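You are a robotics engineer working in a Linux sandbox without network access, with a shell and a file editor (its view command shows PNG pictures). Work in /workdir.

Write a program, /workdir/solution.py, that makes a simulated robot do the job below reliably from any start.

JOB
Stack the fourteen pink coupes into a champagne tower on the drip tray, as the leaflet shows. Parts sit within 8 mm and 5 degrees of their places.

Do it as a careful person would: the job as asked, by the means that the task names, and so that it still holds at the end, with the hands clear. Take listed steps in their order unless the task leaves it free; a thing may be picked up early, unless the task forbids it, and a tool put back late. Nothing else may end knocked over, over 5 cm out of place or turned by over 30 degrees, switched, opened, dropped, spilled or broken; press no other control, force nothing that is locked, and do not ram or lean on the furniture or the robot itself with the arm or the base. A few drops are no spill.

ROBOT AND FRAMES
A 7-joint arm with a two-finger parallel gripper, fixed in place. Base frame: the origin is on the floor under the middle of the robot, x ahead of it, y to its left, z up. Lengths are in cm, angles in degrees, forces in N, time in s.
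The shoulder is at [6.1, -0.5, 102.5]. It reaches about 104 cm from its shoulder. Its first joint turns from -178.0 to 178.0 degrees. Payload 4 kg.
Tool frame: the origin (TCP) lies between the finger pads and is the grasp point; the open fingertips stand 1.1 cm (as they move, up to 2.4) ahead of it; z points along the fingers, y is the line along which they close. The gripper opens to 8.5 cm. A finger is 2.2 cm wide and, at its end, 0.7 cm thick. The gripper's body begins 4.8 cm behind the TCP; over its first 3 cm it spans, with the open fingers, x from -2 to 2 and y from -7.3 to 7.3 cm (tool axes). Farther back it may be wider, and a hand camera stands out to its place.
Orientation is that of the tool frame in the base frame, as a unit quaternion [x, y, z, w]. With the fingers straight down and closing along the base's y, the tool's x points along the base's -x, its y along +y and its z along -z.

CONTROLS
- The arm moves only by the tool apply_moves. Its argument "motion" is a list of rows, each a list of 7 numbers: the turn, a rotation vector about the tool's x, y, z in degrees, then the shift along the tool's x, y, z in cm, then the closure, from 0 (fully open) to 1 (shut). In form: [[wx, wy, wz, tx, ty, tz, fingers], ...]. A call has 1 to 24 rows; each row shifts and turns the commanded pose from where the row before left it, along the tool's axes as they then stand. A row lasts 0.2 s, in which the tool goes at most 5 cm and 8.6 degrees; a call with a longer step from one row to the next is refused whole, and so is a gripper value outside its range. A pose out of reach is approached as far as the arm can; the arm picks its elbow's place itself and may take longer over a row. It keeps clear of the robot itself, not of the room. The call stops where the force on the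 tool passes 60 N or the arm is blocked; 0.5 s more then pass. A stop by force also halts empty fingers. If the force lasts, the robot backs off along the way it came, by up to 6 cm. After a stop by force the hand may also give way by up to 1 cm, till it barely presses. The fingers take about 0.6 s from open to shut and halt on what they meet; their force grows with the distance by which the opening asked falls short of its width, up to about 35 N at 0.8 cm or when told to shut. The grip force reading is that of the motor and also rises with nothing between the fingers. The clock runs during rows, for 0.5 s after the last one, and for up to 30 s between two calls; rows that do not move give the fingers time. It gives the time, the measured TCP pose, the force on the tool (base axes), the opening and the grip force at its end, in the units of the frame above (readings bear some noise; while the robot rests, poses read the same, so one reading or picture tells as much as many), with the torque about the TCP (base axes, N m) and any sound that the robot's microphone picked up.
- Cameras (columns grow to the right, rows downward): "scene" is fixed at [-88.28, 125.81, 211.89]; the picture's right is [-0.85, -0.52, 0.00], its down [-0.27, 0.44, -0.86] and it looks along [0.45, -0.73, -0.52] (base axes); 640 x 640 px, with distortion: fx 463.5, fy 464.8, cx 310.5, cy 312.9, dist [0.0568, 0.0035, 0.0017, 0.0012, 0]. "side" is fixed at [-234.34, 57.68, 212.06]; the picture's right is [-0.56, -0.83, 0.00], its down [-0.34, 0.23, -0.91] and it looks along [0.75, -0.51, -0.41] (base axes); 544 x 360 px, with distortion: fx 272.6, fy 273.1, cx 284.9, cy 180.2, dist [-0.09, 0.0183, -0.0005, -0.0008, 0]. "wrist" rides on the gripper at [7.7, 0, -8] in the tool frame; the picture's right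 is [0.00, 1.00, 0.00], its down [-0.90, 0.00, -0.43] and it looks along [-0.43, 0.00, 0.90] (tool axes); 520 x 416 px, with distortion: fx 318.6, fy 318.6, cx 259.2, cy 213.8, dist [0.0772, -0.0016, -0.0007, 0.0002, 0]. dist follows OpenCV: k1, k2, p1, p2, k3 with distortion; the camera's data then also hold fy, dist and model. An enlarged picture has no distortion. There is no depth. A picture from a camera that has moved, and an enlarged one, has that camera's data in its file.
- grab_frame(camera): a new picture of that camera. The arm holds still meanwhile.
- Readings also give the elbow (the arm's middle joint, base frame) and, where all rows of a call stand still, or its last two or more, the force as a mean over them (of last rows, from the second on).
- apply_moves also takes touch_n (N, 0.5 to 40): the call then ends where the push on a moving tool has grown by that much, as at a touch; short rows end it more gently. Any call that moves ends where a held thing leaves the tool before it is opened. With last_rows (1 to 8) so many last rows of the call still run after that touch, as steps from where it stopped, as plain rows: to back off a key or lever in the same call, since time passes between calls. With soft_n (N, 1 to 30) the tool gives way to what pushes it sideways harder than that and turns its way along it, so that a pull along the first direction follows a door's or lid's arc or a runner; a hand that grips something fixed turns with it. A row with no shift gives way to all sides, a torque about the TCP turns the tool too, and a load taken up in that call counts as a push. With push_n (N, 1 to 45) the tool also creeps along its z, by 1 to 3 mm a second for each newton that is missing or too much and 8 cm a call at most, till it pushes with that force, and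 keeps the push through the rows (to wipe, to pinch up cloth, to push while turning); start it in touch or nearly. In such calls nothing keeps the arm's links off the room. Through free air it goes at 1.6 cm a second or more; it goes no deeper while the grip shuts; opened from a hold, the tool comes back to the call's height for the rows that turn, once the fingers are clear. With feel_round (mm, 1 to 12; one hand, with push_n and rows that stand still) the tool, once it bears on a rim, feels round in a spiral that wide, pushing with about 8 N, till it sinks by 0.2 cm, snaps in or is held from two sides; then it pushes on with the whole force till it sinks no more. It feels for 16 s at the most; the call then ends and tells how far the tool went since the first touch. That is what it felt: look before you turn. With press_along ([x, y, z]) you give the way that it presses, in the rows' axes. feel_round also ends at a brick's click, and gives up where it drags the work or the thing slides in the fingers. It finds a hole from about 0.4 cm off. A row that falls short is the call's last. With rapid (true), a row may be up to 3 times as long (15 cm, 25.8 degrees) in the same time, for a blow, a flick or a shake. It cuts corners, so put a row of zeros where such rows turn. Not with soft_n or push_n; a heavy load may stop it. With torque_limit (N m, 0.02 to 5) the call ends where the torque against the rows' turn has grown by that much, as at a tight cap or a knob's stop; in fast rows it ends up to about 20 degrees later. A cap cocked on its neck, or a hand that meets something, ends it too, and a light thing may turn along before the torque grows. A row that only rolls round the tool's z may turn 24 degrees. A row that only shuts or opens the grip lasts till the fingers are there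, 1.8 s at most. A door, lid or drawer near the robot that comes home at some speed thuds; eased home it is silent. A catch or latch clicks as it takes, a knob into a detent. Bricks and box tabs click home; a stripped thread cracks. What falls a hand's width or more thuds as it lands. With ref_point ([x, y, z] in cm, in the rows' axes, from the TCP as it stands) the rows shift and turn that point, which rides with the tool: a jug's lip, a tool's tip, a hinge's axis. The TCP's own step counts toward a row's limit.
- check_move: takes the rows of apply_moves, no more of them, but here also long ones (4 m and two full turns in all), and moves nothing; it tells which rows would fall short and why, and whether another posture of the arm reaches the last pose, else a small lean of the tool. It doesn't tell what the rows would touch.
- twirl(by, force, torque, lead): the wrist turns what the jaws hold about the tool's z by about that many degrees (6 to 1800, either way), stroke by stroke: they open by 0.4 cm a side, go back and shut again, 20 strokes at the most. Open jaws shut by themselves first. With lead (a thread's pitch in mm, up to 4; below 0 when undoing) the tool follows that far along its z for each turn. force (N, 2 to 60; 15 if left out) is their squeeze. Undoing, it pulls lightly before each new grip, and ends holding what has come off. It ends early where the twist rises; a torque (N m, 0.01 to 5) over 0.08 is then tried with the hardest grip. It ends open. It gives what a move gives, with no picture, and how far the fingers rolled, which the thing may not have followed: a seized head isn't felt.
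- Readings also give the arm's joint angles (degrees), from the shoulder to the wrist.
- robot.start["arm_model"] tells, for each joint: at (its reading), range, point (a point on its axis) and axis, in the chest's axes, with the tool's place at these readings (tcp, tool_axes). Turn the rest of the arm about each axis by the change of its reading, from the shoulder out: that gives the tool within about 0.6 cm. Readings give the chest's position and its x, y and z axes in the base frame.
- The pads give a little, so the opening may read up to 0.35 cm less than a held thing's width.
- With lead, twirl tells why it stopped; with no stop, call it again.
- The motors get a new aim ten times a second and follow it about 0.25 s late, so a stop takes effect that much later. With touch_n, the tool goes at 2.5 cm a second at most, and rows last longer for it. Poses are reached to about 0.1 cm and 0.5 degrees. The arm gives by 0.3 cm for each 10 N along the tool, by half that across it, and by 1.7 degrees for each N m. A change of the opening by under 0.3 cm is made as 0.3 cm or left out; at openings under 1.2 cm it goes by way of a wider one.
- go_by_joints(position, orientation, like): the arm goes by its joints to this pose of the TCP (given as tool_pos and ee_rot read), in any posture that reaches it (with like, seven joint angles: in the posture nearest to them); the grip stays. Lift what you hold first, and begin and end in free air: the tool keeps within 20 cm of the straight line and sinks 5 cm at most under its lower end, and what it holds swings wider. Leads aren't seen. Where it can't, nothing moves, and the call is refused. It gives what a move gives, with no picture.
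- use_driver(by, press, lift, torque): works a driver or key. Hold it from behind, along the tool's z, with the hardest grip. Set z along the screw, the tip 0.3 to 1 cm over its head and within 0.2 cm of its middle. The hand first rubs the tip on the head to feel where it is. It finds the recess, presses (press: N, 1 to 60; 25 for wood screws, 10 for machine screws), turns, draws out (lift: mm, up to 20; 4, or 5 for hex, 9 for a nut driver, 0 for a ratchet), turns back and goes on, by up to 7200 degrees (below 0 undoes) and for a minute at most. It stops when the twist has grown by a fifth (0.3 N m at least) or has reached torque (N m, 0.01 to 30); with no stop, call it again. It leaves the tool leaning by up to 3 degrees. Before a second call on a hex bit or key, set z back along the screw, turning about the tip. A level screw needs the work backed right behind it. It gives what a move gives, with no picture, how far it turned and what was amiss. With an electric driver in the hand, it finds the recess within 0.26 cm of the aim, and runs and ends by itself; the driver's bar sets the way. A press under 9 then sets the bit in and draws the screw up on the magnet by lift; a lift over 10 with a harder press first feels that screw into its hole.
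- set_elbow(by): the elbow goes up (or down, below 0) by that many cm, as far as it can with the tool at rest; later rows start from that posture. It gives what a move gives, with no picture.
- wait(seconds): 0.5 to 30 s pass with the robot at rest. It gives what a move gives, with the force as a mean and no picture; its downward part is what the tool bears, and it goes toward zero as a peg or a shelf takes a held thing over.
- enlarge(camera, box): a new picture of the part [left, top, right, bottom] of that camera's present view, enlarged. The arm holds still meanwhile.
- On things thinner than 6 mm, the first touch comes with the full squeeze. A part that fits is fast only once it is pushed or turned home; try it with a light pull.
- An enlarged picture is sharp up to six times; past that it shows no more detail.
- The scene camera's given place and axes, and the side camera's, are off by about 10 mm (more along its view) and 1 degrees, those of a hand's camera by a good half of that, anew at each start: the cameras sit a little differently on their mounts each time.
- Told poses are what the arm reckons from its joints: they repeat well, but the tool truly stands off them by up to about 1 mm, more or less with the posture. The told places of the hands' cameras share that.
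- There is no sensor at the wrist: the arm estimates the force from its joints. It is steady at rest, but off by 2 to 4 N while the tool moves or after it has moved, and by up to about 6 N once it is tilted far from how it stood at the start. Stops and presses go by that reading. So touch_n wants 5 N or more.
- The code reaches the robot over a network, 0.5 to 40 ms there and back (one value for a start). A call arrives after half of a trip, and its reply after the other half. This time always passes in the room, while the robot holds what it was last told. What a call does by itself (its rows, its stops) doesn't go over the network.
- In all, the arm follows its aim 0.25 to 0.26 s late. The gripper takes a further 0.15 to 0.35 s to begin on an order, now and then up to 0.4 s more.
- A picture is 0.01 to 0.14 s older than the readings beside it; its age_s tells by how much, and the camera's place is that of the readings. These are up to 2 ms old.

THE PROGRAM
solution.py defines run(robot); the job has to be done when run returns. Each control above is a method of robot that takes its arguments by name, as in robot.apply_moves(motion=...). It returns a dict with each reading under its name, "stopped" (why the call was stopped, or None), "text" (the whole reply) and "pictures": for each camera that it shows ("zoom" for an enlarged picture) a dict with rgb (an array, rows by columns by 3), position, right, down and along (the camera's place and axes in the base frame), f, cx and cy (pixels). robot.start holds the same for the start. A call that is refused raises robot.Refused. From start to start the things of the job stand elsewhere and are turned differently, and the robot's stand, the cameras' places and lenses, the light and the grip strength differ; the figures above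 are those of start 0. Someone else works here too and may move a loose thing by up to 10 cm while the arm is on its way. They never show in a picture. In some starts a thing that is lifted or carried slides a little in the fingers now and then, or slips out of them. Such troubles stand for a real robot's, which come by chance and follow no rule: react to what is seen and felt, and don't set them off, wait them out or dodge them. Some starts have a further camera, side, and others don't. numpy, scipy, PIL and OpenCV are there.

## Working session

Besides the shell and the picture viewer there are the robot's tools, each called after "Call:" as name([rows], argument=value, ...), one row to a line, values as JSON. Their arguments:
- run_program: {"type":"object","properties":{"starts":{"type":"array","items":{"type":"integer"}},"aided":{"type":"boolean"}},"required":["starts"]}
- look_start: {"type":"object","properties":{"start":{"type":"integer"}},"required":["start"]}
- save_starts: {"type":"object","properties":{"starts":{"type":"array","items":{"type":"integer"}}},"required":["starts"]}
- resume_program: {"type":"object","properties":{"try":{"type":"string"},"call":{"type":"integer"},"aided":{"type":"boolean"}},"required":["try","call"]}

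Start 0 reads:
time: 0.0
tool_pos: [46.01, -9.67, 107.55]
ee_rot: [0.0, 1.0, 0.001, -0.001]
ft_force: [0.0, 0.0, 0.0]
torque: [0.0, 0.0, 0.0]
grip_width: 8.53
gripper_force: 0.3
joint angles: [8.9, 14.6, 30.2, 85.6, -7.4, 81.8, -158.4]
elbow: [16.89, 1.1, 143.1]
chest position: [-0.01, 0.0, 102.46]
chest axes: [[1.0, 0.0, 0.0], [0.0, 1.0, 0.0], [0.0, 0.0, 1.0]]
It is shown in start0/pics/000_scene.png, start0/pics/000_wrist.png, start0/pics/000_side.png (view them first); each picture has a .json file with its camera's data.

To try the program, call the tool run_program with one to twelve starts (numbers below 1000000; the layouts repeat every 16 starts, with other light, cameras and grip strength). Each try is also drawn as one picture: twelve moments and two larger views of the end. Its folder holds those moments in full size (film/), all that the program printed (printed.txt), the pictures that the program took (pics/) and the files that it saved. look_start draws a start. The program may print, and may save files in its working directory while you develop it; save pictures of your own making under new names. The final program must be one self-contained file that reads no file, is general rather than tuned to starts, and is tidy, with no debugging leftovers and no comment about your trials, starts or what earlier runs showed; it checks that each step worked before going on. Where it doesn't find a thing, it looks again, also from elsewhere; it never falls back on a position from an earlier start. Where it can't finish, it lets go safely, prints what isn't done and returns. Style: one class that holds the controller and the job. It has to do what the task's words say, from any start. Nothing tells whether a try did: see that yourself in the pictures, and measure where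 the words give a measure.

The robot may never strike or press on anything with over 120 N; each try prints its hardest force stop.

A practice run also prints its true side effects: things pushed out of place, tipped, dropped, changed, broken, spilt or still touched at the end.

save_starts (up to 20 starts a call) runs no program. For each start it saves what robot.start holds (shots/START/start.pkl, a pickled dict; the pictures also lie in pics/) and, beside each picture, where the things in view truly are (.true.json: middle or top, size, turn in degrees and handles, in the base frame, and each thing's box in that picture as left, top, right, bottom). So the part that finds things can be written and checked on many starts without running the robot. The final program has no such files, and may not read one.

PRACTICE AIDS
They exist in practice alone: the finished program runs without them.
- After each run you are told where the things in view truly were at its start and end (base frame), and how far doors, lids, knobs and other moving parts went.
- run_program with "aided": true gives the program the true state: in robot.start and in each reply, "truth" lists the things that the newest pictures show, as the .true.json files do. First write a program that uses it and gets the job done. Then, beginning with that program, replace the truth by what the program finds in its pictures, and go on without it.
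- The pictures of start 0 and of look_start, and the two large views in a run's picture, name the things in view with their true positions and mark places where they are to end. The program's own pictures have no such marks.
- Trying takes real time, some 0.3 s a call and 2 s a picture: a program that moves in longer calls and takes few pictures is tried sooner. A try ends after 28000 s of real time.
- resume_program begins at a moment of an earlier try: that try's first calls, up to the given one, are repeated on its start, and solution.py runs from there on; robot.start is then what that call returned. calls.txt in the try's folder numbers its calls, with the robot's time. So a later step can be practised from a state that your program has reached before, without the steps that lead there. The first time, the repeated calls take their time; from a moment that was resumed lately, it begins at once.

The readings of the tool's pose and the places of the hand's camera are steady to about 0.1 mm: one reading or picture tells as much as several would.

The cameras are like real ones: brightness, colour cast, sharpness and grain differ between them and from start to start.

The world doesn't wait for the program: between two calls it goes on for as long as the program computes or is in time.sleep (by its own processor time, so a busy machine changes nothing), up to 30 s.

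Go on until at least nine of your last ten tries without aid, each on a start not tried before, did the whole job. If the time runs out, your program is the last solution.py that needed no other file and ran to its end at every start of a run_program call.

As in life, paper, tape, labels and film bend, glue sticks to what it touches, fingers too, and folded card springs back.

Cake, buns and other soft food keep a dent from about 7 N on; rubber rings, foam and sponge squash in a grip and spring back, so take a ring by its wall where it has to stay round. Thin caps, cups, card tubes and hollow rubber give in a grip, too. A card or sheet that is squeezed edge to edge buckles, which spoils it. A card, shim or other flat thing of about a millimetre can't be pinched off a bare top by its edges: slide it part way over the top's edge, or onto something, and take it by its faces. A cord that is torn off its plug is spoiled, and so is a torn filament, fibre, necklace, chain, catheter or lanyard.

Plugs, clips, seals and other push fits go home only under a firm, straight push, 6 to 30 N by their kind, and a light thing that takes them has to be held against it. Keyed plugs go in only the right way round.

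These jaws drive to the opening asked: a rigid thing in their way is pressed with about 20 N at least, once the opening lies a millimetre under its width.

```bash
cd /workdir; ls -laR . | head -50; nproc; free -g; python3 --version; cat start0/pics/*.json
```

```text
.:
total 16
drwxr-xr-x  4 agent agent 4096 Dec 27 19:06 .
drwxr-xr-x 22 root  root  4096 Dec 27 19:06 ..
drwxr-xr-x  2 agent agent 4096 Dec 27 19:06 pics
drwxr-xr-x  3 agent agent 4096 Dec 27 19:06 start0

./pics:
total 8
drwxr-xr-x 2 agent agent 4096 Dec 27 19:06 .
drwxr-xr-x 4 agent agent 4096 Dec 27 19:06 ..

./start0:
total 12
drwxr-xr-x 3 agent agent 4096 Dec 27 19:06 .
drwxr-xr-x 4 agent agent 4096 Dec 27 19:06 ..
drwxr-xr-x 2 agent agent 4096 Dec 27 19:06 pics

./start0/pics:
total 1204
drwxr-xr-x 2 agent agent   4096 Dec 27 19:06 .
drwxr-xr-x 3 agent agent   4096 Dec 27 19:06 ..
-rw-r--r-- 1 agent agent    275 Jan  1  1970 000_scene.json
-rw-r--r-- 1 agent agent 631939 Jan  1  1970 000_scene.png
-rw-r--r-- 1 agent agent    275 Jan  1  1970 000_side.json
-rw-r--r-- 1 agent agent 255684 Jan  1  1970 000_side.png
-rw-r--r-- 1 agent agent    271 Jan  1  1970 000_wrist.json
-rw-r--r-- 1 agent agent 317637 Jan  1  1970 000_wrist.png
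2
               total        used        free      shared  buff/cache   available
Mem:               3           0           3           0           0           3
Swap:              0           0           0
Python 3.13.15
{"position": [-88.28, 125.81, 211.89], "right": [-0.852, -0.5236, 0.0], "down": [-0.2708, 0.4406, -0.8559], "along": [0.4481, -0.7292, -0.5172], "f": 463.5, "cx": 310.5, "cy": 312.9, "fy": 464.8, "dist": [0.0568, 0.0035, 0.0017, 0.0012, 0], "model": "radial", "age_s": 0.066}{"position": [-234.34, 57.68, 212.06], "right": [-0.5629, -0.8265, 0.0], "down": [-0.3376, 0.23, -0.9128], "along": [0.7544, -0.5138, -0.4085], "f": 272.6, "cx": 284.9, "cy": 180.2, "fy": 273.1, "dist": [-0.09, 0.0183, -0.0005, -0.0008, 0], "model": "radial", "age_s": 0.088}{"position": [38.42, -9.59, 115.67], "right": [0.0006, 1.0, 0.0011], "down": [0.9027, -0.001, 0.4302], "along": [0.4302, 0.0007, -0.9027], "f": 318.6, "cx": 259.2, "cy": 213.8, "fy": 318.6, "dist": [0.0772, -0.0016, -0.0007, 0.0002, 0], "model": "radial", "age_s": 0.081}
```

View /workdir/start0/pics/000_scene.png

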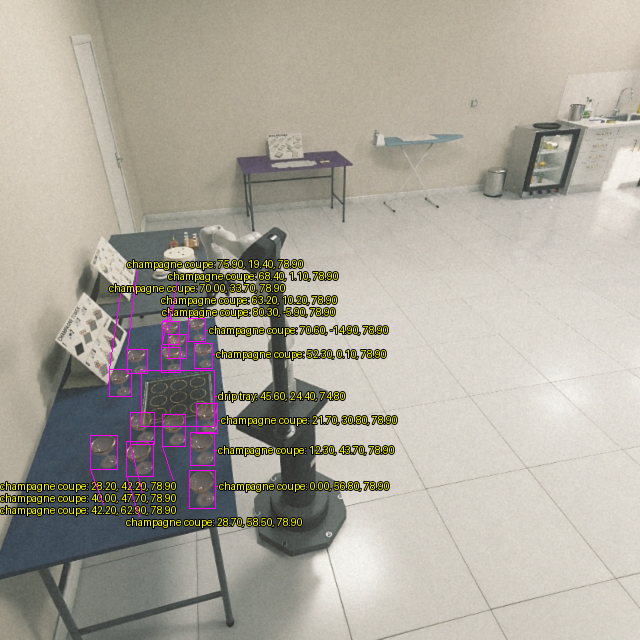

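View /workdir/start0/pics/000_wrist.png

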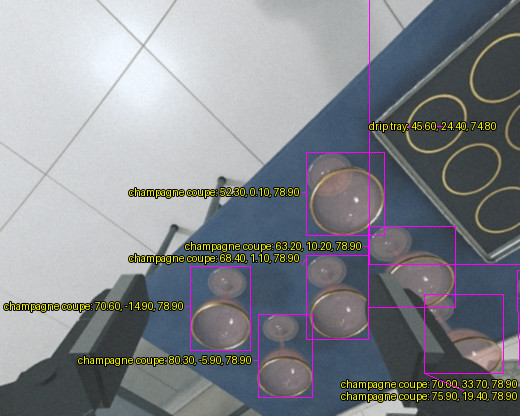

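View /workdir/start0/pics/000_side.png

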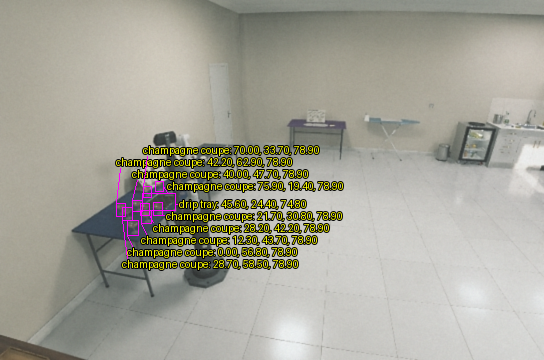

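Call:
save_starts(starts=[0,1,2,3,4,5,6,7,8,9,10,11,12,13,14,15])

```text
shots/0: start.pkl, pics/000_scene.true.json, pics/000_wrist.true.json, pics/000_side.true.json
shots/1: start.pkl, pics/000_scene.true.json, pics/000_wrist.true.json, pics/000_side.true.json
shots/2: start.pkl, pics/000_scene.true.json, pics/000_wrist.true.json, pics/000_side.true.json
shots/3: start.pkl, pics/000_scene.true.json, pics/000_wrist.true.json, pics/000_side.true.json
shots/4: start.pkl, pics/000_scene.true.json, pics/000_wrist.true.json, pics/000_side.true.json
shots/5: start.pkl, pics/000_scene.true.json, pics/000_wrist.true.json, pics/000_side.true.json
shots/6: start.pkl, pics/000_scene.true.json, pics/000_wrist.true.json, pics/000_side.true.json
shots/7: start.pkl, pics/000_scene.true.json, pics/000_wrist.true.json, pics/000_side.true.json
shots/8: start.pkl, pics/000_scene.true.json, pics/000_wrist.true.json, pics/000_side.true.json
shots/9: start.pkl, pics/000_scene.true.json, pics/000_wrist.true.json, pics/000_side.true.json
shots/10: start.pkl, pics/000_scene.true.json, pics/000_wrist.true.json, pics/000_side.true.json
shots/11: start.pkl, pics/000_scene.true.json, pics/000_wrist.true.json, pics/000_side.true.json
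shots/12: start.pkl, pics/000_scene.true.json, pics/000_wrist.true.json, pics/000_side.true.json
shots/13: start.pkl, pics/000_scene.true.json, pics/000_wrist.true.json, pics/000_side.true.json
shots/14: start.pkl, pics/000_scene.true.json, pics/000_wrist.true.json, pics/000_side.true.json
shots/15: start.pkl, pics/000_scene.true.json, pics/000_wrist.true.json, pics/000_side.true.json
```

```bash
cd /workdir; ls -R shots/0; cat shots/0/pics/000_scene.true.json; echo; python3 -c "
import pickle
d=pickle.load(open('shots/0/start.pkl','rb'))
for k,v in d.items():
    if k=='pictures':
        for c,p in v.items(): print(c,{a:(b if a!='rgb' else b.shape) for a,b in p.items()})
    else: print(k,':',v)
"; pip list 2>/dev/null
```

```text
shots/0:
pics
start.pkl

shots/0/pics:
000_scene.json
000_scene.png
000_scene.true.json
000_side.json
000_side.png
000_side.true.json
000_wrist.json
000_wrist.png
000_wrist.true.json
{"time_s": 0.0, "things": [{"name": "drip tray", "centre": [45.6, 24.4, 74.8], "size": [29.0, 29.0, 1.6], "yaw": -45.0, "tilt": 0, "foot_top_z": [74.0, 75.6], "box": [141, 370, 214, 426]}, {"name": "champagne coupe", "centre": [21.7, 30.8, 78.9], "size": [8.0, 8.0, 9.8], "yaw": 143.0, "tilt": 0, "foot_top_z": [74.0, 83.8], "box": [196, 403, 217, 433]}, {"name": "champagne coupe", "centre": [28.2, 42.2, 78.9], "size": [8.0, 8.0, 9.8], "yaw": 129.0, "tilt": 0, "foot_top_z": [74.0, 83.8], "box": [162, 414, 185, 446]}, {"name": "champagne coupe", "centre": [40.0, 47.7, 78.9], "size": [8.0, 8.0, 9.8], "yaw": 143.0, "tilt": 0, "foot_top_z": [74.0, 83.8], "box": [130, 412, 154, 444]}, {"name": "champagne coupe", "centre": [12.3, 43.7, 78.9], "size": [8.0, 8.0, 9.8], "yaw": 100.0, "tilt": 0, "foot_top_z": [74.0, 83.8], "box": [190, 432, 214, 465]}, {"name": "champagne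 coupe", "centre": [0.0, 56.8, 78.9], "size": [8.0, 8.0, 9.8], "yaw": -8.0, "tilt": 0, "foot_top_z": [74.0, 83.8], "box": [189, 470, 215, 508]}, {"name": "champagne coupe", "centre": [42.2, 62.9, 78.9], "size": [8.0, 8.0, 9.8], "yaw": 106.0, "tilt": 0, "foot_top_z": [74.0, 83.8], "box": [90, 435, 117, 469]}, {"name": "champagne coupe", "centre": [28.7, 58.5, 78.9], "size": [8.0, 8.0, 9.8], "yaw": 21.0, "tilt": 0, "foot_top_z": [74.0, 83.8], "box": [126, 441, 153, 476]}, {"name": "champagne coupe", "centre": [80.3, -5.9, 78.9], "size": [8.0, 8.0, 9.8], "yaw": -116.0, "tilt": 0, "foot_top_z": [74.0, 83.8], "box": [162, 321, 179, 344]}, {"name": "champagne coupe", "centre": [63.2, 10.2, 78.9], "size": [8.0, 8.0, 9.8], "yaw": 134.0, "tilt": 0, "foot_top_z": [74.0, 83.8], "box": [161, 347, 180, 372]}, {"name": "champagne coupe", "centre": [70.0, 33.7, 78.9], "size": [8.0, 8.0, 9.8], "yaw": -61.0, "tilt": 0, "foot_top_z": [74.0, 83.8], "box": [109, 369, 131, 396]}, {"name": "champagne coupe", "centre": [52.3, 0.1, 78.9], "size": [8.0, 8.0, 9.8], "yaw": -27.0, "tilt": 0, "foot_top_z": [74.0, 83.8], "box": [194, 343, 212, 368]}, {"name": "champagne coupe", "centre": [68.4, 1.1, 78.9], "size": [8.0, 8.0, 9.8], "yaw": 48.0, "tilt": 0, "foot_top_z": [74.0, 83.8], "box": [168, 334, 186, 358]}, {"name": "champagne coupe", "centre": [75.9, 19.4, 78.9], "size": [8.0, 8.0, 9.8], "yaw": 130.0, "tilt": 0, "foot_top_z": [74.0, 83.8], "box": [127, 349, 147, 373]}, {"name": "champagne coupe", "centre": [70.6, -14.9, 78.9], "size": [8.0, 8.0, 9.8], "yaw": -163.0, "tilt": 0, "foot_top_z": [74.0, 83.8], "box": [188, 318, 205, 341]}]}
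stopped : None
text : time: 0.0
tool_pos: [46.01, -9.67, 107.55]
ee_rot: [0.0, 1.0, 0.001, -0.001]
ft_force: [0.0, 0.0, 0.0]
torque: [0.0, 0.0, 0.0]
grip_width: 8.53
gripper_force: 0.3
joint angles: [8.9, 14.6, 30.2, 85.6, -7.4, 81.8, -158.4]
elbow: [16.89, 1.1, 143.1]
chest position: [-0.01, 0.0, 102.46]
chest axes: [[1.0, 0.0, 0.0], [0.0, 1.0, 0.0], [0.0, 0.0, 1.0]]
time : 0.0
tool_pos : [46.01, -9.67, 107.55]
ee_rot : [0.0, 1.0, 0.001, -0.001]
ft_force : [0.0, 0.0, 0.0]
torque : [0.0, 0.0, 0.0]
grip_width : 8.53
gripper_force : 0.3
joint angles : [8.9, 14.6, 30.2, 85.6, -7.4, 81.8, -158.4]
elbow : [16.89, 1.1, 143.1]
chest position : [-0.01, 0.0, 102.46]
chest axes : [[1.0, 0.0, 0.0], [0.0, 1.0, 0.0], [0.0, 0.0, 1.0]]
scene {'position': array([-88.28, 125.81, 211.89]), 'right': array([-0.852 , -0.5236,  0.    ]), 'down': array([-0.2708,  0.4406, -0.8559]), 'along': array([ 0.4481, -0.7292, -0.5172]), 'f': 463.5, 'cx': 310.5, 'cy': 312.9, 'fy': 464.8, 'dist': array([0.0568, 0.0035, 0.0017, 0.0012, 0.    ]), 'model': 'radial', 'age_s': 0.066, 'rgb': (640, 640, 3)}
wrist {'position': array([ 38.42,  -9.59, 115.67]), 'right': array([6.0e-04, 1.0e+00, 1.1e-03]), 'down': array([ 0.9027, -0.001 ,  0.4302]), 'along': array([ 4.302e-01,  7.000e-04, -9.027e-01]), 'f': 318.6, 'cx': 259.2, 'cy': 213.8, 'fy': 318.6, 'dist': array([ 0.0772, -0.0016, -0.0007,  0.0002,  0.    ]), 'model': 'radial', 'age_s': 0.081, 'rgb': (416, 520, 3)}
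side {'position': array([-234.34,   57.68,  212.06]), 'right': array([-0.5629, -0.8265,  0.    ]), 'down': array([-0.3376,  0.23  , -0.9128]), 'along': array([ 0.7544, -0.5138, -0.4085]), 'f': 272.6, 'cx': 284.9, 'cy': 180.2, 'fy': 273.1, 'dist': array([-0.09  ,  0.0183, -0.0005, -0.0008,  0.    ]), 'model': 'radial', 'age_s': 0.088, 'rgb': (360, 544, 3)}
arm_model : {'at': [8.93, 14.64, 30.21, 85.64, -7.45, 81.83, -158.41], 'range': [[-175.0, 175.0], [-126.0, 126.0], [-175.0, 175.0], [2.0, 145.0], [-175.0, 175.0], [-117.0, 117.0], [-175.0, 175.0]], 'point': [[6.0, 0.0, -12.84], [6.08, -0.53, 0.0], [11.43, -0.34, 20.36], [16.91, 1.08, 40.63], [36.31, -5.9, 37.54], [46.07, -9.73, 36.02], [46.05, -9.68, 19.27]], 'axis': [[0.0, 0.0, 1.0], [-0.1552, 0.9879, 0.0], [-0.2496, -0.0392, -0.9676], [0.3468, 0.9293, -0.1271], [-0.9205, 0.3632, 0.1441], [0.3672, 0.9301, 0.0012], [0.0015, -0.0018, 1.0]], 'slides': [False, False, False, False, False, False, False], 'tcp': [46.03, -9.65, 5.07], 'tool_axes': [[-1.0, -0.0008, 0.0015], [-0.0008, 1.0, 0.0018], [-0.0015, 0.0018, -1.0]]}
```

```bash
cd /workdir; cat > ov.py <<'E'
import json,pickle,numpy as np,cv2
ims=[];wr=[]
for s in range(16):
    d=pickle.load(open(f'shots/{s}/start.pkl','rb'))
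    t=json.load(open(f'shots/{s}/pics/000_scene.true.json'))['things']
    print(s,list(d['pictures']),d['tool_pos'],d['ee_rot'],d['joint angles'],d['chest position'], d['pictures']['scene']['position'],d['pictures']['scene']['rgb'].shape,d['pictures']['wrist']['rgb'].shape,d['pictures']['wrist']['f'])
    names={}
    for x in t: names.setdefault((x['name'],tuple(x['size']),tuple(x['foot_top_z'])),[]).append(x)
    for k,v in names.items():
        print('    ',k,len(v), [(x['centre'][:2],x['yaw']) for x in v] if len(v)<3 else '')
    c=np.array([x['centre'][:2] for x in t if 'coupe' in x['name']])
    D=np.linalg.norm(c[:,None]-c[None],axis=2)+np.eye(len(c))*99
    r=np.linalg.norm(c-[6,0],axis=1)
    print('     mind',D.min().round(1),'r',r.min().round(1),r.max().round(1))
    ims.append(cv2.resize(d['pictures']['scene']['rgb'],(480,480)))
    wr.append(cv2.resize(d['pictures']['wrist']['rgb'],(480,384)))
def grid(l,n): return np.vstack([np.hstack(l[i:i+n]) for i in range(0,len(l),n)])
cv2.imwrite('ov_scene.png',grid(ims,4)[:,:,::-1]);cv2.imwrite('ov_wrist.png',grid(wr,4)[:,:,::-1])
E
python3 ov.py; python3 -c "import scipy,cv2,numpy,PIL;print(scipy.__version__,cv2.__version__,numpy.__version__)"; python3 -c "import matplotlib"
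```

```text
0 ['scene', 'wrist', 'side'] [46.01, -9.67, 107.55] [0.0, 1.0, 0.001, -0.001] [8.9, 14.6, 30.2, 85.6, -7.4, 81.8, -158.4] [-0.01, 0.0, 102.46] [-88.28 125.81 211.89] (640, 640, 3) (416, 520, 3) 318.6
     ('drip tray', (29.0, 29.0, 1.6), (74.0, 75.6)) 1 [([45.6, 24.4], -45.0)]
     ('champagne coupe', (8.0, 8.0, 9.8), (74.0, 83.8)) 14 
     mind 10.5 r 34.6 74.5
1 ['scene', 'wrist', 'side'] [46.57, 26.69, 107.95] [0.0, 1.0, 0.0, 0.0] [22.9, 25.3, -17.3, 69.0, 7.3, 86.8, 140.9] [0.01, 0.0, 102.46] [-333.98  -76.17  168.01] (640, 640, 3) (416, 520, 3) 318.6
     ('drip tray', (29.0, 29.0, 1.6), (74.0, 75.6)) 1 [([38.5, 38.5], -45.0)]
     ('champagne coupe', (8.0, 8.0, 9.8), (74.0, 83.8)) 14 
     mind 10.8 r 41.2 78.8
2 ['scene', 'wrist', 'side'] [34.4, -30.54, 100.44] [0.0, 1.0, 0.0, 0.002] [-46.9, 17.0, 0.7, 94.1, -0.4, 68.7, -132.3] [-0.01, 0.01, 102.48] [-409.41  100.19  209.44] (640, 640, 3) (416, 520, 3) 318.6
     ('drip tray', (29.0, 29.0, 1.6), (74.0, 75.6)) 1 [([43.6, -15.4], -90.0)]
     ('champagne coupe', (8.0, 8.0, 9.8), (74.0, 83.8)) 14 
     mind 10.7 r 28.0 75.4
3 ['scene', 'wrist', 'side'] [36.55, 27.85, 103.37] [0.0, 1.0, 0.0, 0.0] [35.8, 15.8, -8.4, 90.5, 2.4, 74.0, 135.4] [0.0, 0.0, 102.47] [-20.29 105.37 185.5 ] (640, 640, 3) (416, 520, 3) 318.6
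     ('drip tray', (29.0, 29.0, 1.6), (74.0, 75.6)) 1 [([44.4, 20.9], -45.0)]
     ('champagne coupe', (8.0, 8.0, 9.8), (74.0, 83.8)) 14 
     mind 12.0 r 33.6 78.9
4 ['scene', 'wrist', 'side'] [45.07, -1.01, 105.84] [0.001, 1.0, 0.0, 0.001] [123.2, -40.8, 82.1, 92.9, 40.5, 92.9, 138.8] [0.0, -0.03, 102.48] [-214.96   87.84  168.89] (640, 640, 3) (416, 520, 3) 318.6
     ('drip tray', (29.0, 29.0, 1.6), (74.0, 75.6)) 1 [([38.5, 31.5], -45.0)]
     ('champagne coupe', (8.0, 8.0, 9.8), (74.0, 83.8)) 14 
     mind 9.8 r 40.9 74.2
5 ['scene', 'wrist', 'side'] [46.05, 14.09, 105.04] [0.0, 1.0, 0.0, 0.0] [-15.1, 23.6, -51.0, 85.2, 18.4, 80.0, 143.2] [0.01, -0.02, 102.49] [-84.19  92.74 199.24] (640, 640, 3) (416, 520, 3) 318.6
     ('drip tray', (29.0, 29.0, 1.6), (74.0, 75.6)) 1 [([45.6, 31.5], -45.0)]
     ('champagne coupe', (8.0, 8.0, 9.8), (74.0, 83.8)) 14 
     mind 10.7 r 42.8 78.4
6 ['scene', 'wrist', 'side'] [47.54, 6.16, 107.95] [0.0, 1.0, 0.0, 0.0] [-31.3, 25.3, -61.7, 81.4, 22.2, 86.2, 150.6] [0.01, -0.01, 102.5] [-214.91   89.69  184.69] (640, 640, 3) (416, 520, 3) 318.6
     ('drip tray', (29.0, 29.0, 1.6), (74.0, 75.6)) 1 [([36.9, 35.8], -48.0)]
     ('champagne coupe', (8.0, 8.0, 9.8), (74.0, 83.8)) 14 
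     mind 10.0 r 38.5 85.2
7 ['scene', 'wrist', 'side'] [40.34, -26.46, 102.0] [0.0, 1.0, -0.001, 0.0] [-24.6, 18.6, 18.2, 89.5, -5.9, 72.8, -136.3] [-0.0, 0.01, 102.49] [-13.06 137.57 171.18] (640, 640, 3) (416, 520, 3) 318.6
     ('drip tray', (29.0, 29.0, 1.6), (74.0, 75.6)) 1 [([47.2, -10.4], -86.0)]
     ('champagne coupe', (8.0, 8.0, 9.8), (74.0, 83.8)) 14 
     mind 11.6 r 27.4 73.9
8 ['scene', 'wrist', 'side'] [54.29, -2.63, 97.33] [-0.001, 1.0, 0.0, 0.0] [24.2, 31.3, 44.4, 85.9, -22.4, 72.0, -156.9] [-0.01, 0.0, 102.49] [ 40.34 182.96 157.05] (640, 640, 3) (416, 520, 3) 318.6
     ('drip tray', (29.0, 29.0, 1.6), (74.0, 75.6)) 1 [([44.9, 11.2], -92.0)]
     ('champagne coupe', (8.0, 8.0, 9.8), (74.0, 83.8)) 14 
     ('leaflet', (42.0, 19.3, 26.5), (74.0, 100.5)) 1 [([83.4, -21.6], -91.0)]
     mind 10.9 r 29.8 76.3
9 ['scene', 'wrist', 'side'] [45.32, 8.2, 105.33] [0.0, 1.0, 0.001, 0.001] [-32.3, 24.7, -64.9, 88.7, 22.5, 80.9, 145.8] [0.01, 0.02, 102.47] [-412.7  -223.22  177.54] (640, 640, 3) (416, 520, 3) 318.6
     ('drip tray', (29.0, 29.0, 1.6), (74.0, 75.6)) 1 [([39.8, 31.4], -48.0)]
     ('champagne coupe', (8.0, 8.0, 9.8), (74.0, 83.8)) 14 
     mind 10.2 r 41.7 78.2
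10 ['scene', 'wrist', 'side'] [16.15, 40.14, 107.93] [0.0, 1.0, 0.0, 0.0] [75.5, 14.1, -0.2, 83.9, 0.1, 82.0, 104.3] [-0.0, -0.02, 102.47] [-27.6  141.58 191.87] (640, 640, 3) (416, 520, 3) 318.6
     ('drip tray', (29.0, 29.0, 1.6), (74.0, 75.6)) 1 [([44.3, 24.1], -46.0)]
     ('champagne coupe', (8.0, 8.0, 9.8), (74.0, 83.8)) 14 
     mind 12.6 r 42.6 78.7
11 ['scene', 'wrist', 'side'] [27.13, 37.12, 108.07] [0.0, 1.0, 0.0, 0.0] [59.8, 15.9, -0.5, 81.3, 0.1, 82.8, 119.7] [0.0, -0.0, 102.48] [-23.98 140.39 199.6 ] (640, 640, 3) (416, 520, 3) 318.6
     ('drip tray', (29.0, 29.0, 1.6), (74.0, 75.6)) 1 [([45.7, 22.7], -43.0)]
     ('champagne coupe', (8.0, 8.0, 9.8), (74.0, 83.8)) 14 
     mind 11.4 r 35.1 80.6
12 ['scene', 'wrist', 'side'] [45.69, 23.78, 104.06] [0.001, 1.0, 0.0, 0.0] [-3.8, 33.3, -60.8, 79.0, 28.8, 84.1, 124.2] [0.0, -0.0, 102.48] [ 80.27 182.87 199.96] (640, 640, 3) (416, 520, 3) 318.6
     ('drip tray', (29.0, 29.0, 1.6), (74.0, 75.6)) 1 [([48.0, -0.4], 90.0)]
     ('champagne coupe', (8.0, 8.0, 9.8), (74.0, 83.8)) 14 
     mind 10.5 r 38.3 76.3
13 ['scene', 'wrist', 'side'] [32.71, 37.6, 103.8] [0.0, 1.0, 0.001, 0.001] [52.3, 21.6, -3.2, 81.1, 1.2, 77.3, 124.5] [-0.0, 0.01, 102.49] [-348.42  -80.25  228.94] (640, 640, 3) (416, 520, 3) 318.6
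     ('drip tray', (29.0, 29.0, 1.6), (74.0, 75.6)) 1 [([48.1, 27.7], -48.0)]
     ('champagne coupe', (8.0, 8.0, 9.8), (74.0, 83.8)) 13 
     mind 11.5 r 35.4 73.6
14 ['scene', 'wrist', 'side'] [45.11, -9.0, 105.62] [0.0, 1.0, 0.0, 0.0] [14.1, 14.0, 35.3, 90.7, -8.2, 77.9, -158.0] [0.01, -0.01, 102.48] [ -1.44 100.96 206.51] (640, 640, 3) (416, 520, 3) 318.6
     ('drip tray', (29.0, 29.0, 1.6), (74.0, 75.6)) 1 [([46.0, 26.3], -45.0)]
     ('champagne coupe', (8.0, 8.0, 9.8), (74.0, 83.8)) 14 
     mind 10.7 r 40.0 83.2
15 ['scene', 'wrist', 'side'] [48.42, 24.63, 105.67] [0.0, 1.0, 0.0, 0.0] [15.9, 27.2, -23.8, 71.4, 10.7, 83.5, 141.4] [-0.01, -0.01, 102.46] [-22.33 193.13 168.82] (640, 640, 3) (416, 520, 3) 318.6
     ('drip tray', (29.0, 29.0, 1.6), (74.0, 75.6)) 1 [([52.0, -5.6], -93.0)]
     ('champagne coupe', (8.0, 8.0, 9.8), (74.0, 83.8)) 14 
     mind 11.0 r 35.4 74.1
1.16.1 4.12.0 2.3.5Traceback (most recent call last):
  File "<string>", line 1, in <module>
    import matplotlib
ModuleNotFoundError: No module named 'matplotlib'
```

View /workdir/ov_scene.png

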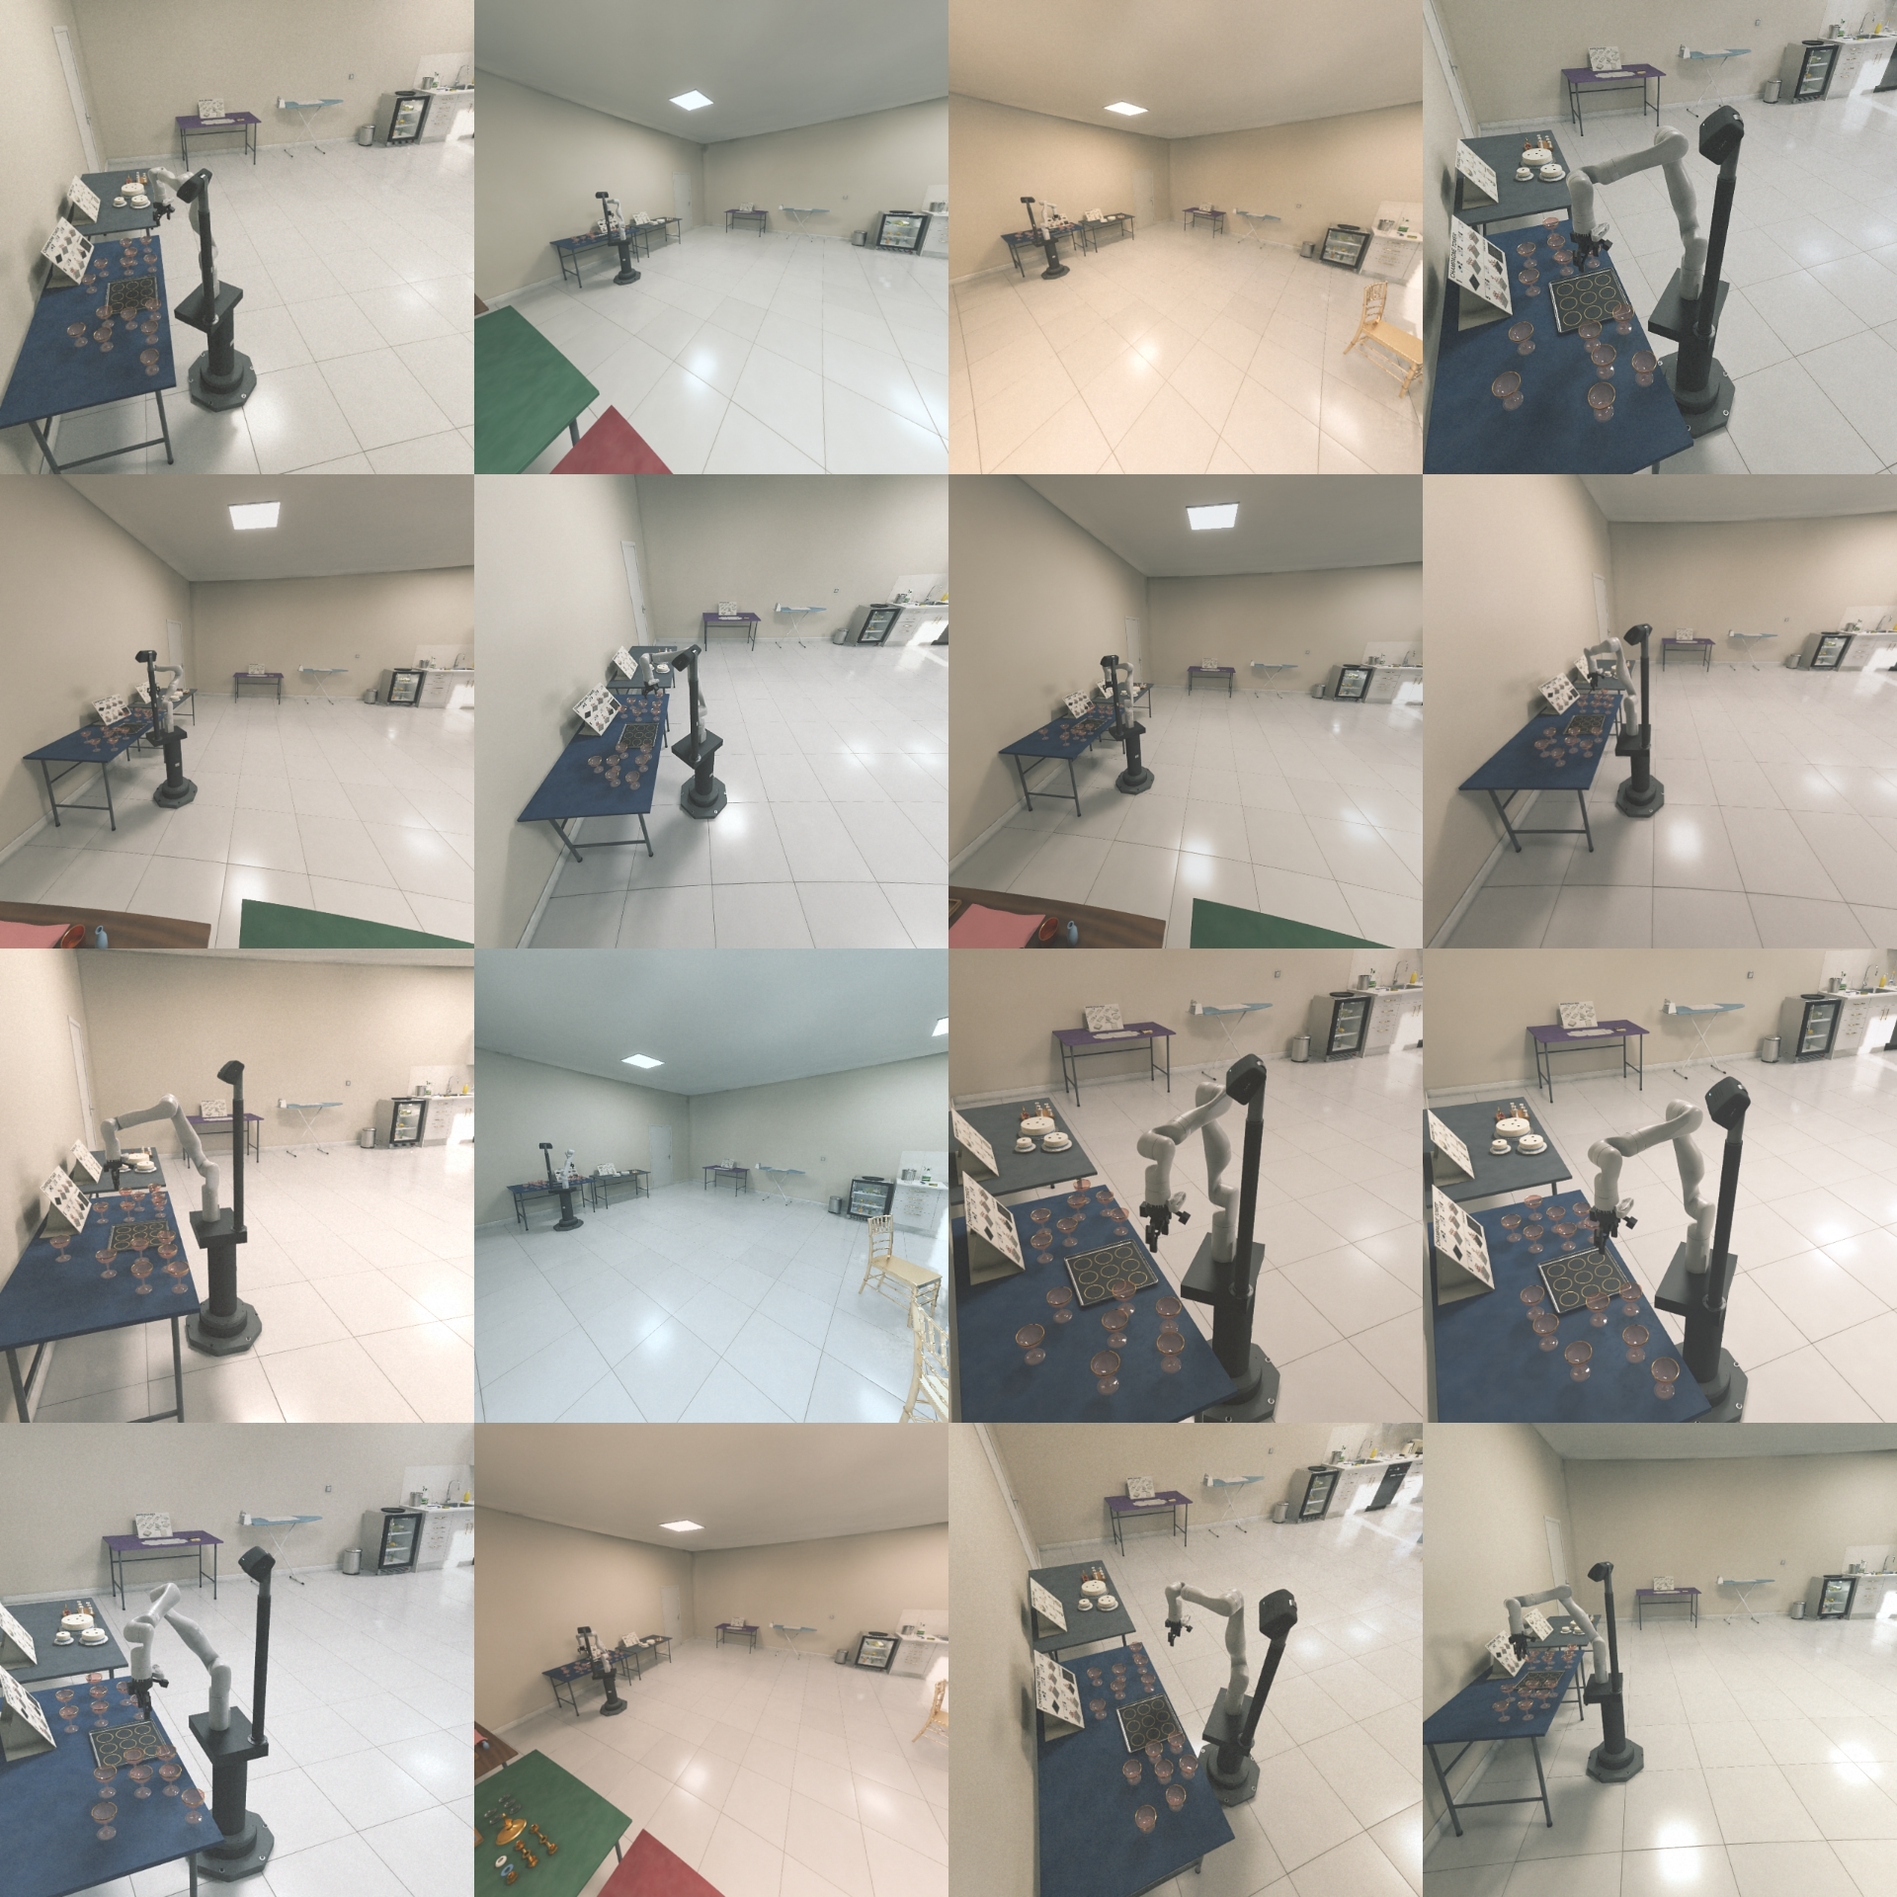

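View /workdir/ov_wrist.png

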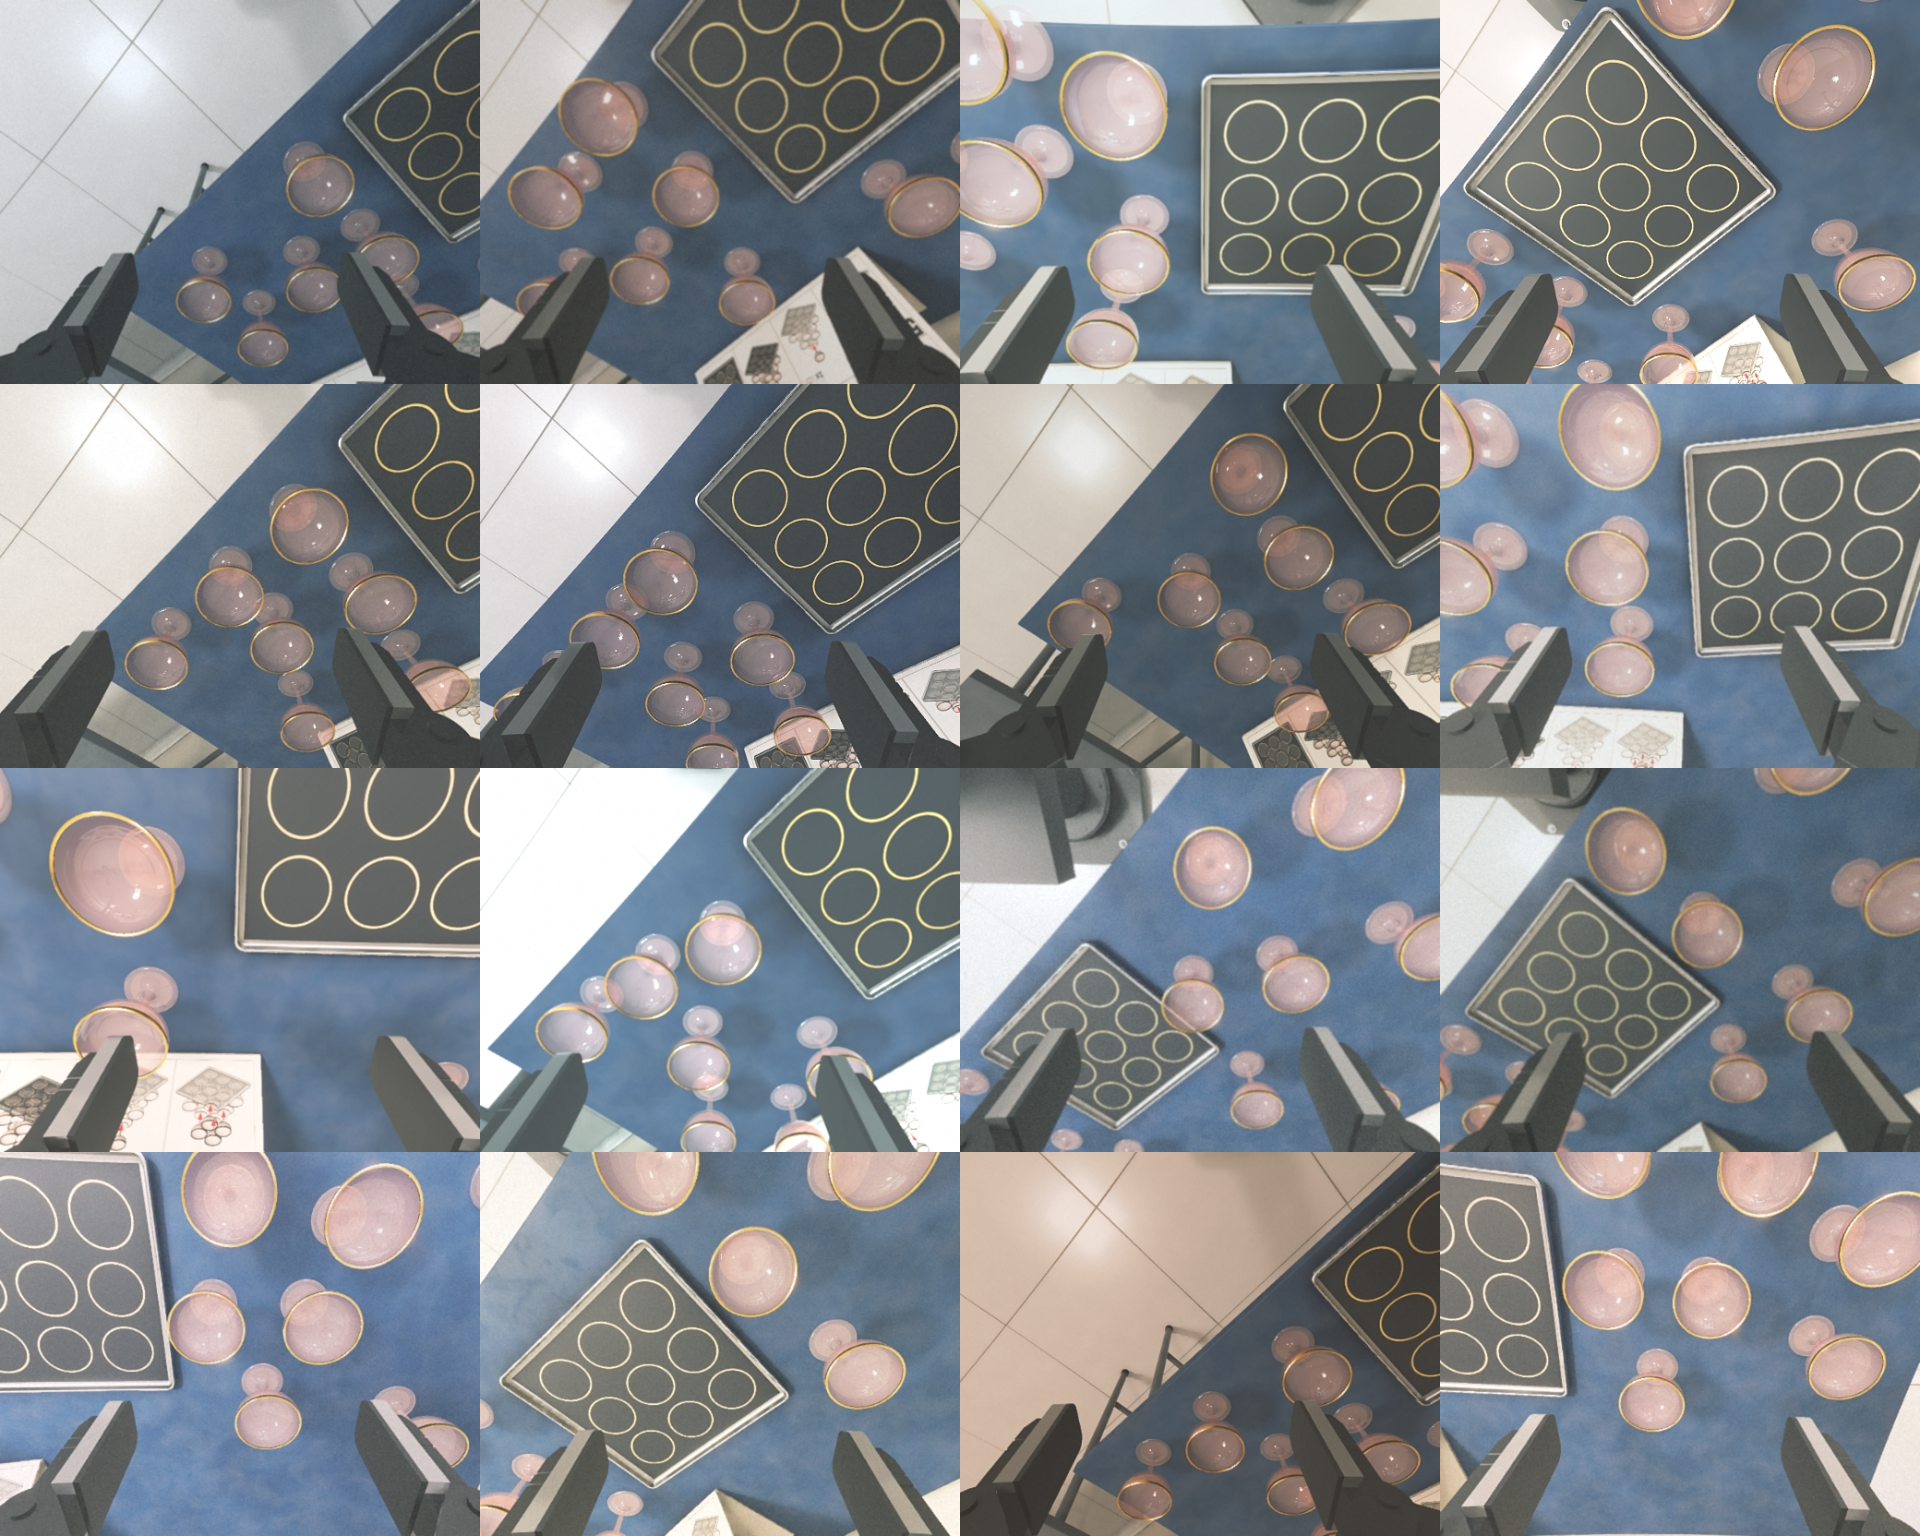

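```bash
cd /workdir; python3 - <<'E'
import json,glob,pickle,numpy as np
for s in range(16):
    seen={}
    for f in glob.glob(f'shots/{s}/pics/*.true.json'):
        for x in json.load(open(f))['things']:
            if 'coupe' not in x['name']: seen[x['name']]=x
    print(s,[(k,v['centre'],v['yaw'],v['size']) for k,v in seen.items()])
E
cat > solution.py <<'E'
import numpy as np
from scipy.spatial.transform import Rotation as Rot

def look(cam, target):
    # tool pose such that the wrist camera at cam looks at target, picture upright
    a = np.array(target,float)-cam; a/=np.linalg.norm(a)
    r = np.cross(a,[0,0,1.]); r/=np.linalg.norm(r)
    d = np.cross(a,r)
    C = np.array([r,d,a]).T
    Ct = np.array([[0,1,0],[-0.9027,0,-0.4302],[-0.4302,0,0.9027]]).T
    R = C@Ct.T
    return np.array(cam)-R@np.array([7.7,0,-8]), Rot.from_matrix(R).as_quat()

def run(robot):
    print(robot.start.get('truth'))
    p,q = look(np.array([45.,0,115]),[80,-15,88])
    r = robot.go_by_joints(position=list(p),orientation=list(q))
    print(r['text'])
    r = robot.grab_frame(camera='wrist')
    print(r['text']); print(r.keys())
    for box in ([100,60,420,316],[60,60,260,220],[260,60,460,220],[60,180,260,340],[260,180,460,340]):
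        r = robot.enlarge(camera='wrist',box=box)
        print(r['text'],{k:(v if k!='rgb' else v.shape) for k,v in r['pictures']['zoom'].items()})
    print(r.get('truth'))
E
```

```text
0 [('drip tray', [45.6, 24.4, 74.8], -45.0, [29.0, 29.0, 1.6])]
1 [('drip tray', [38.5, 38.5, 74.8], -45.0, [29.0, 29.0, 1.6])]
2 [('drip tray', [43.6, -15.4, 74.8], -90.0, [29.0, 29.0, 1.6])]
3 [('drip tray', [44.4, 20.9, 74.8], -45.0, [29.0, 29.0, 1.6])]
4 [('drip tray', [38.5, 31.5, 74.8], -45.0, [29.0, 29.0, 1.6])]
5 [('drip tray', [45.6, 31.5, 74.8], -45.0, [29.0, 29.0, 1.6])]
6 [('drip tray', [36.9, 35.8, 74.8], -48.0, [29.0, 29.0, 1.6])]
7 [('drip tray', [47.2, -10.4, 74.8], -86.0, [29.0, 29.0, 1.6])]
8 [('drip tray', [44.9, 11.2, 74.8], -92.0, [29.0, 29.0, 1.6]), ('leaflet', [83.4, -21.6, 87.3], -91.0, [42.0, 19.3, 26.5])]
9 [('drip tray', [39.8, 31.4, 74.8], -48.0, [29.0, 29.0, 1.6])]
10 [('drip tray', [44.3, 24.1, 74.8], -46.0, [29.0, 29.0, 1.6])]
11 [('drip tray', [45.7, 22.7, 74.8], -43.0, [29.0, 29.0, 1.6])]
12 [('drip tray', [48.0, -0.4, 74.8], 90.0, [29.0, 29.0, 1.6])]
13 [('drip tray', [48.1, 27.7, 74.8], -48.0, [29.0, 29.0, 1.6])]
14 [('drip tray', [46.0, 26.3, 74.8], -45.0, [29.0, 29.0, 1.6])]
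15 [('drip tray', [52.0, -5.6, 74.8], -93.0, [29.0, 29.0, 1.6])]
```

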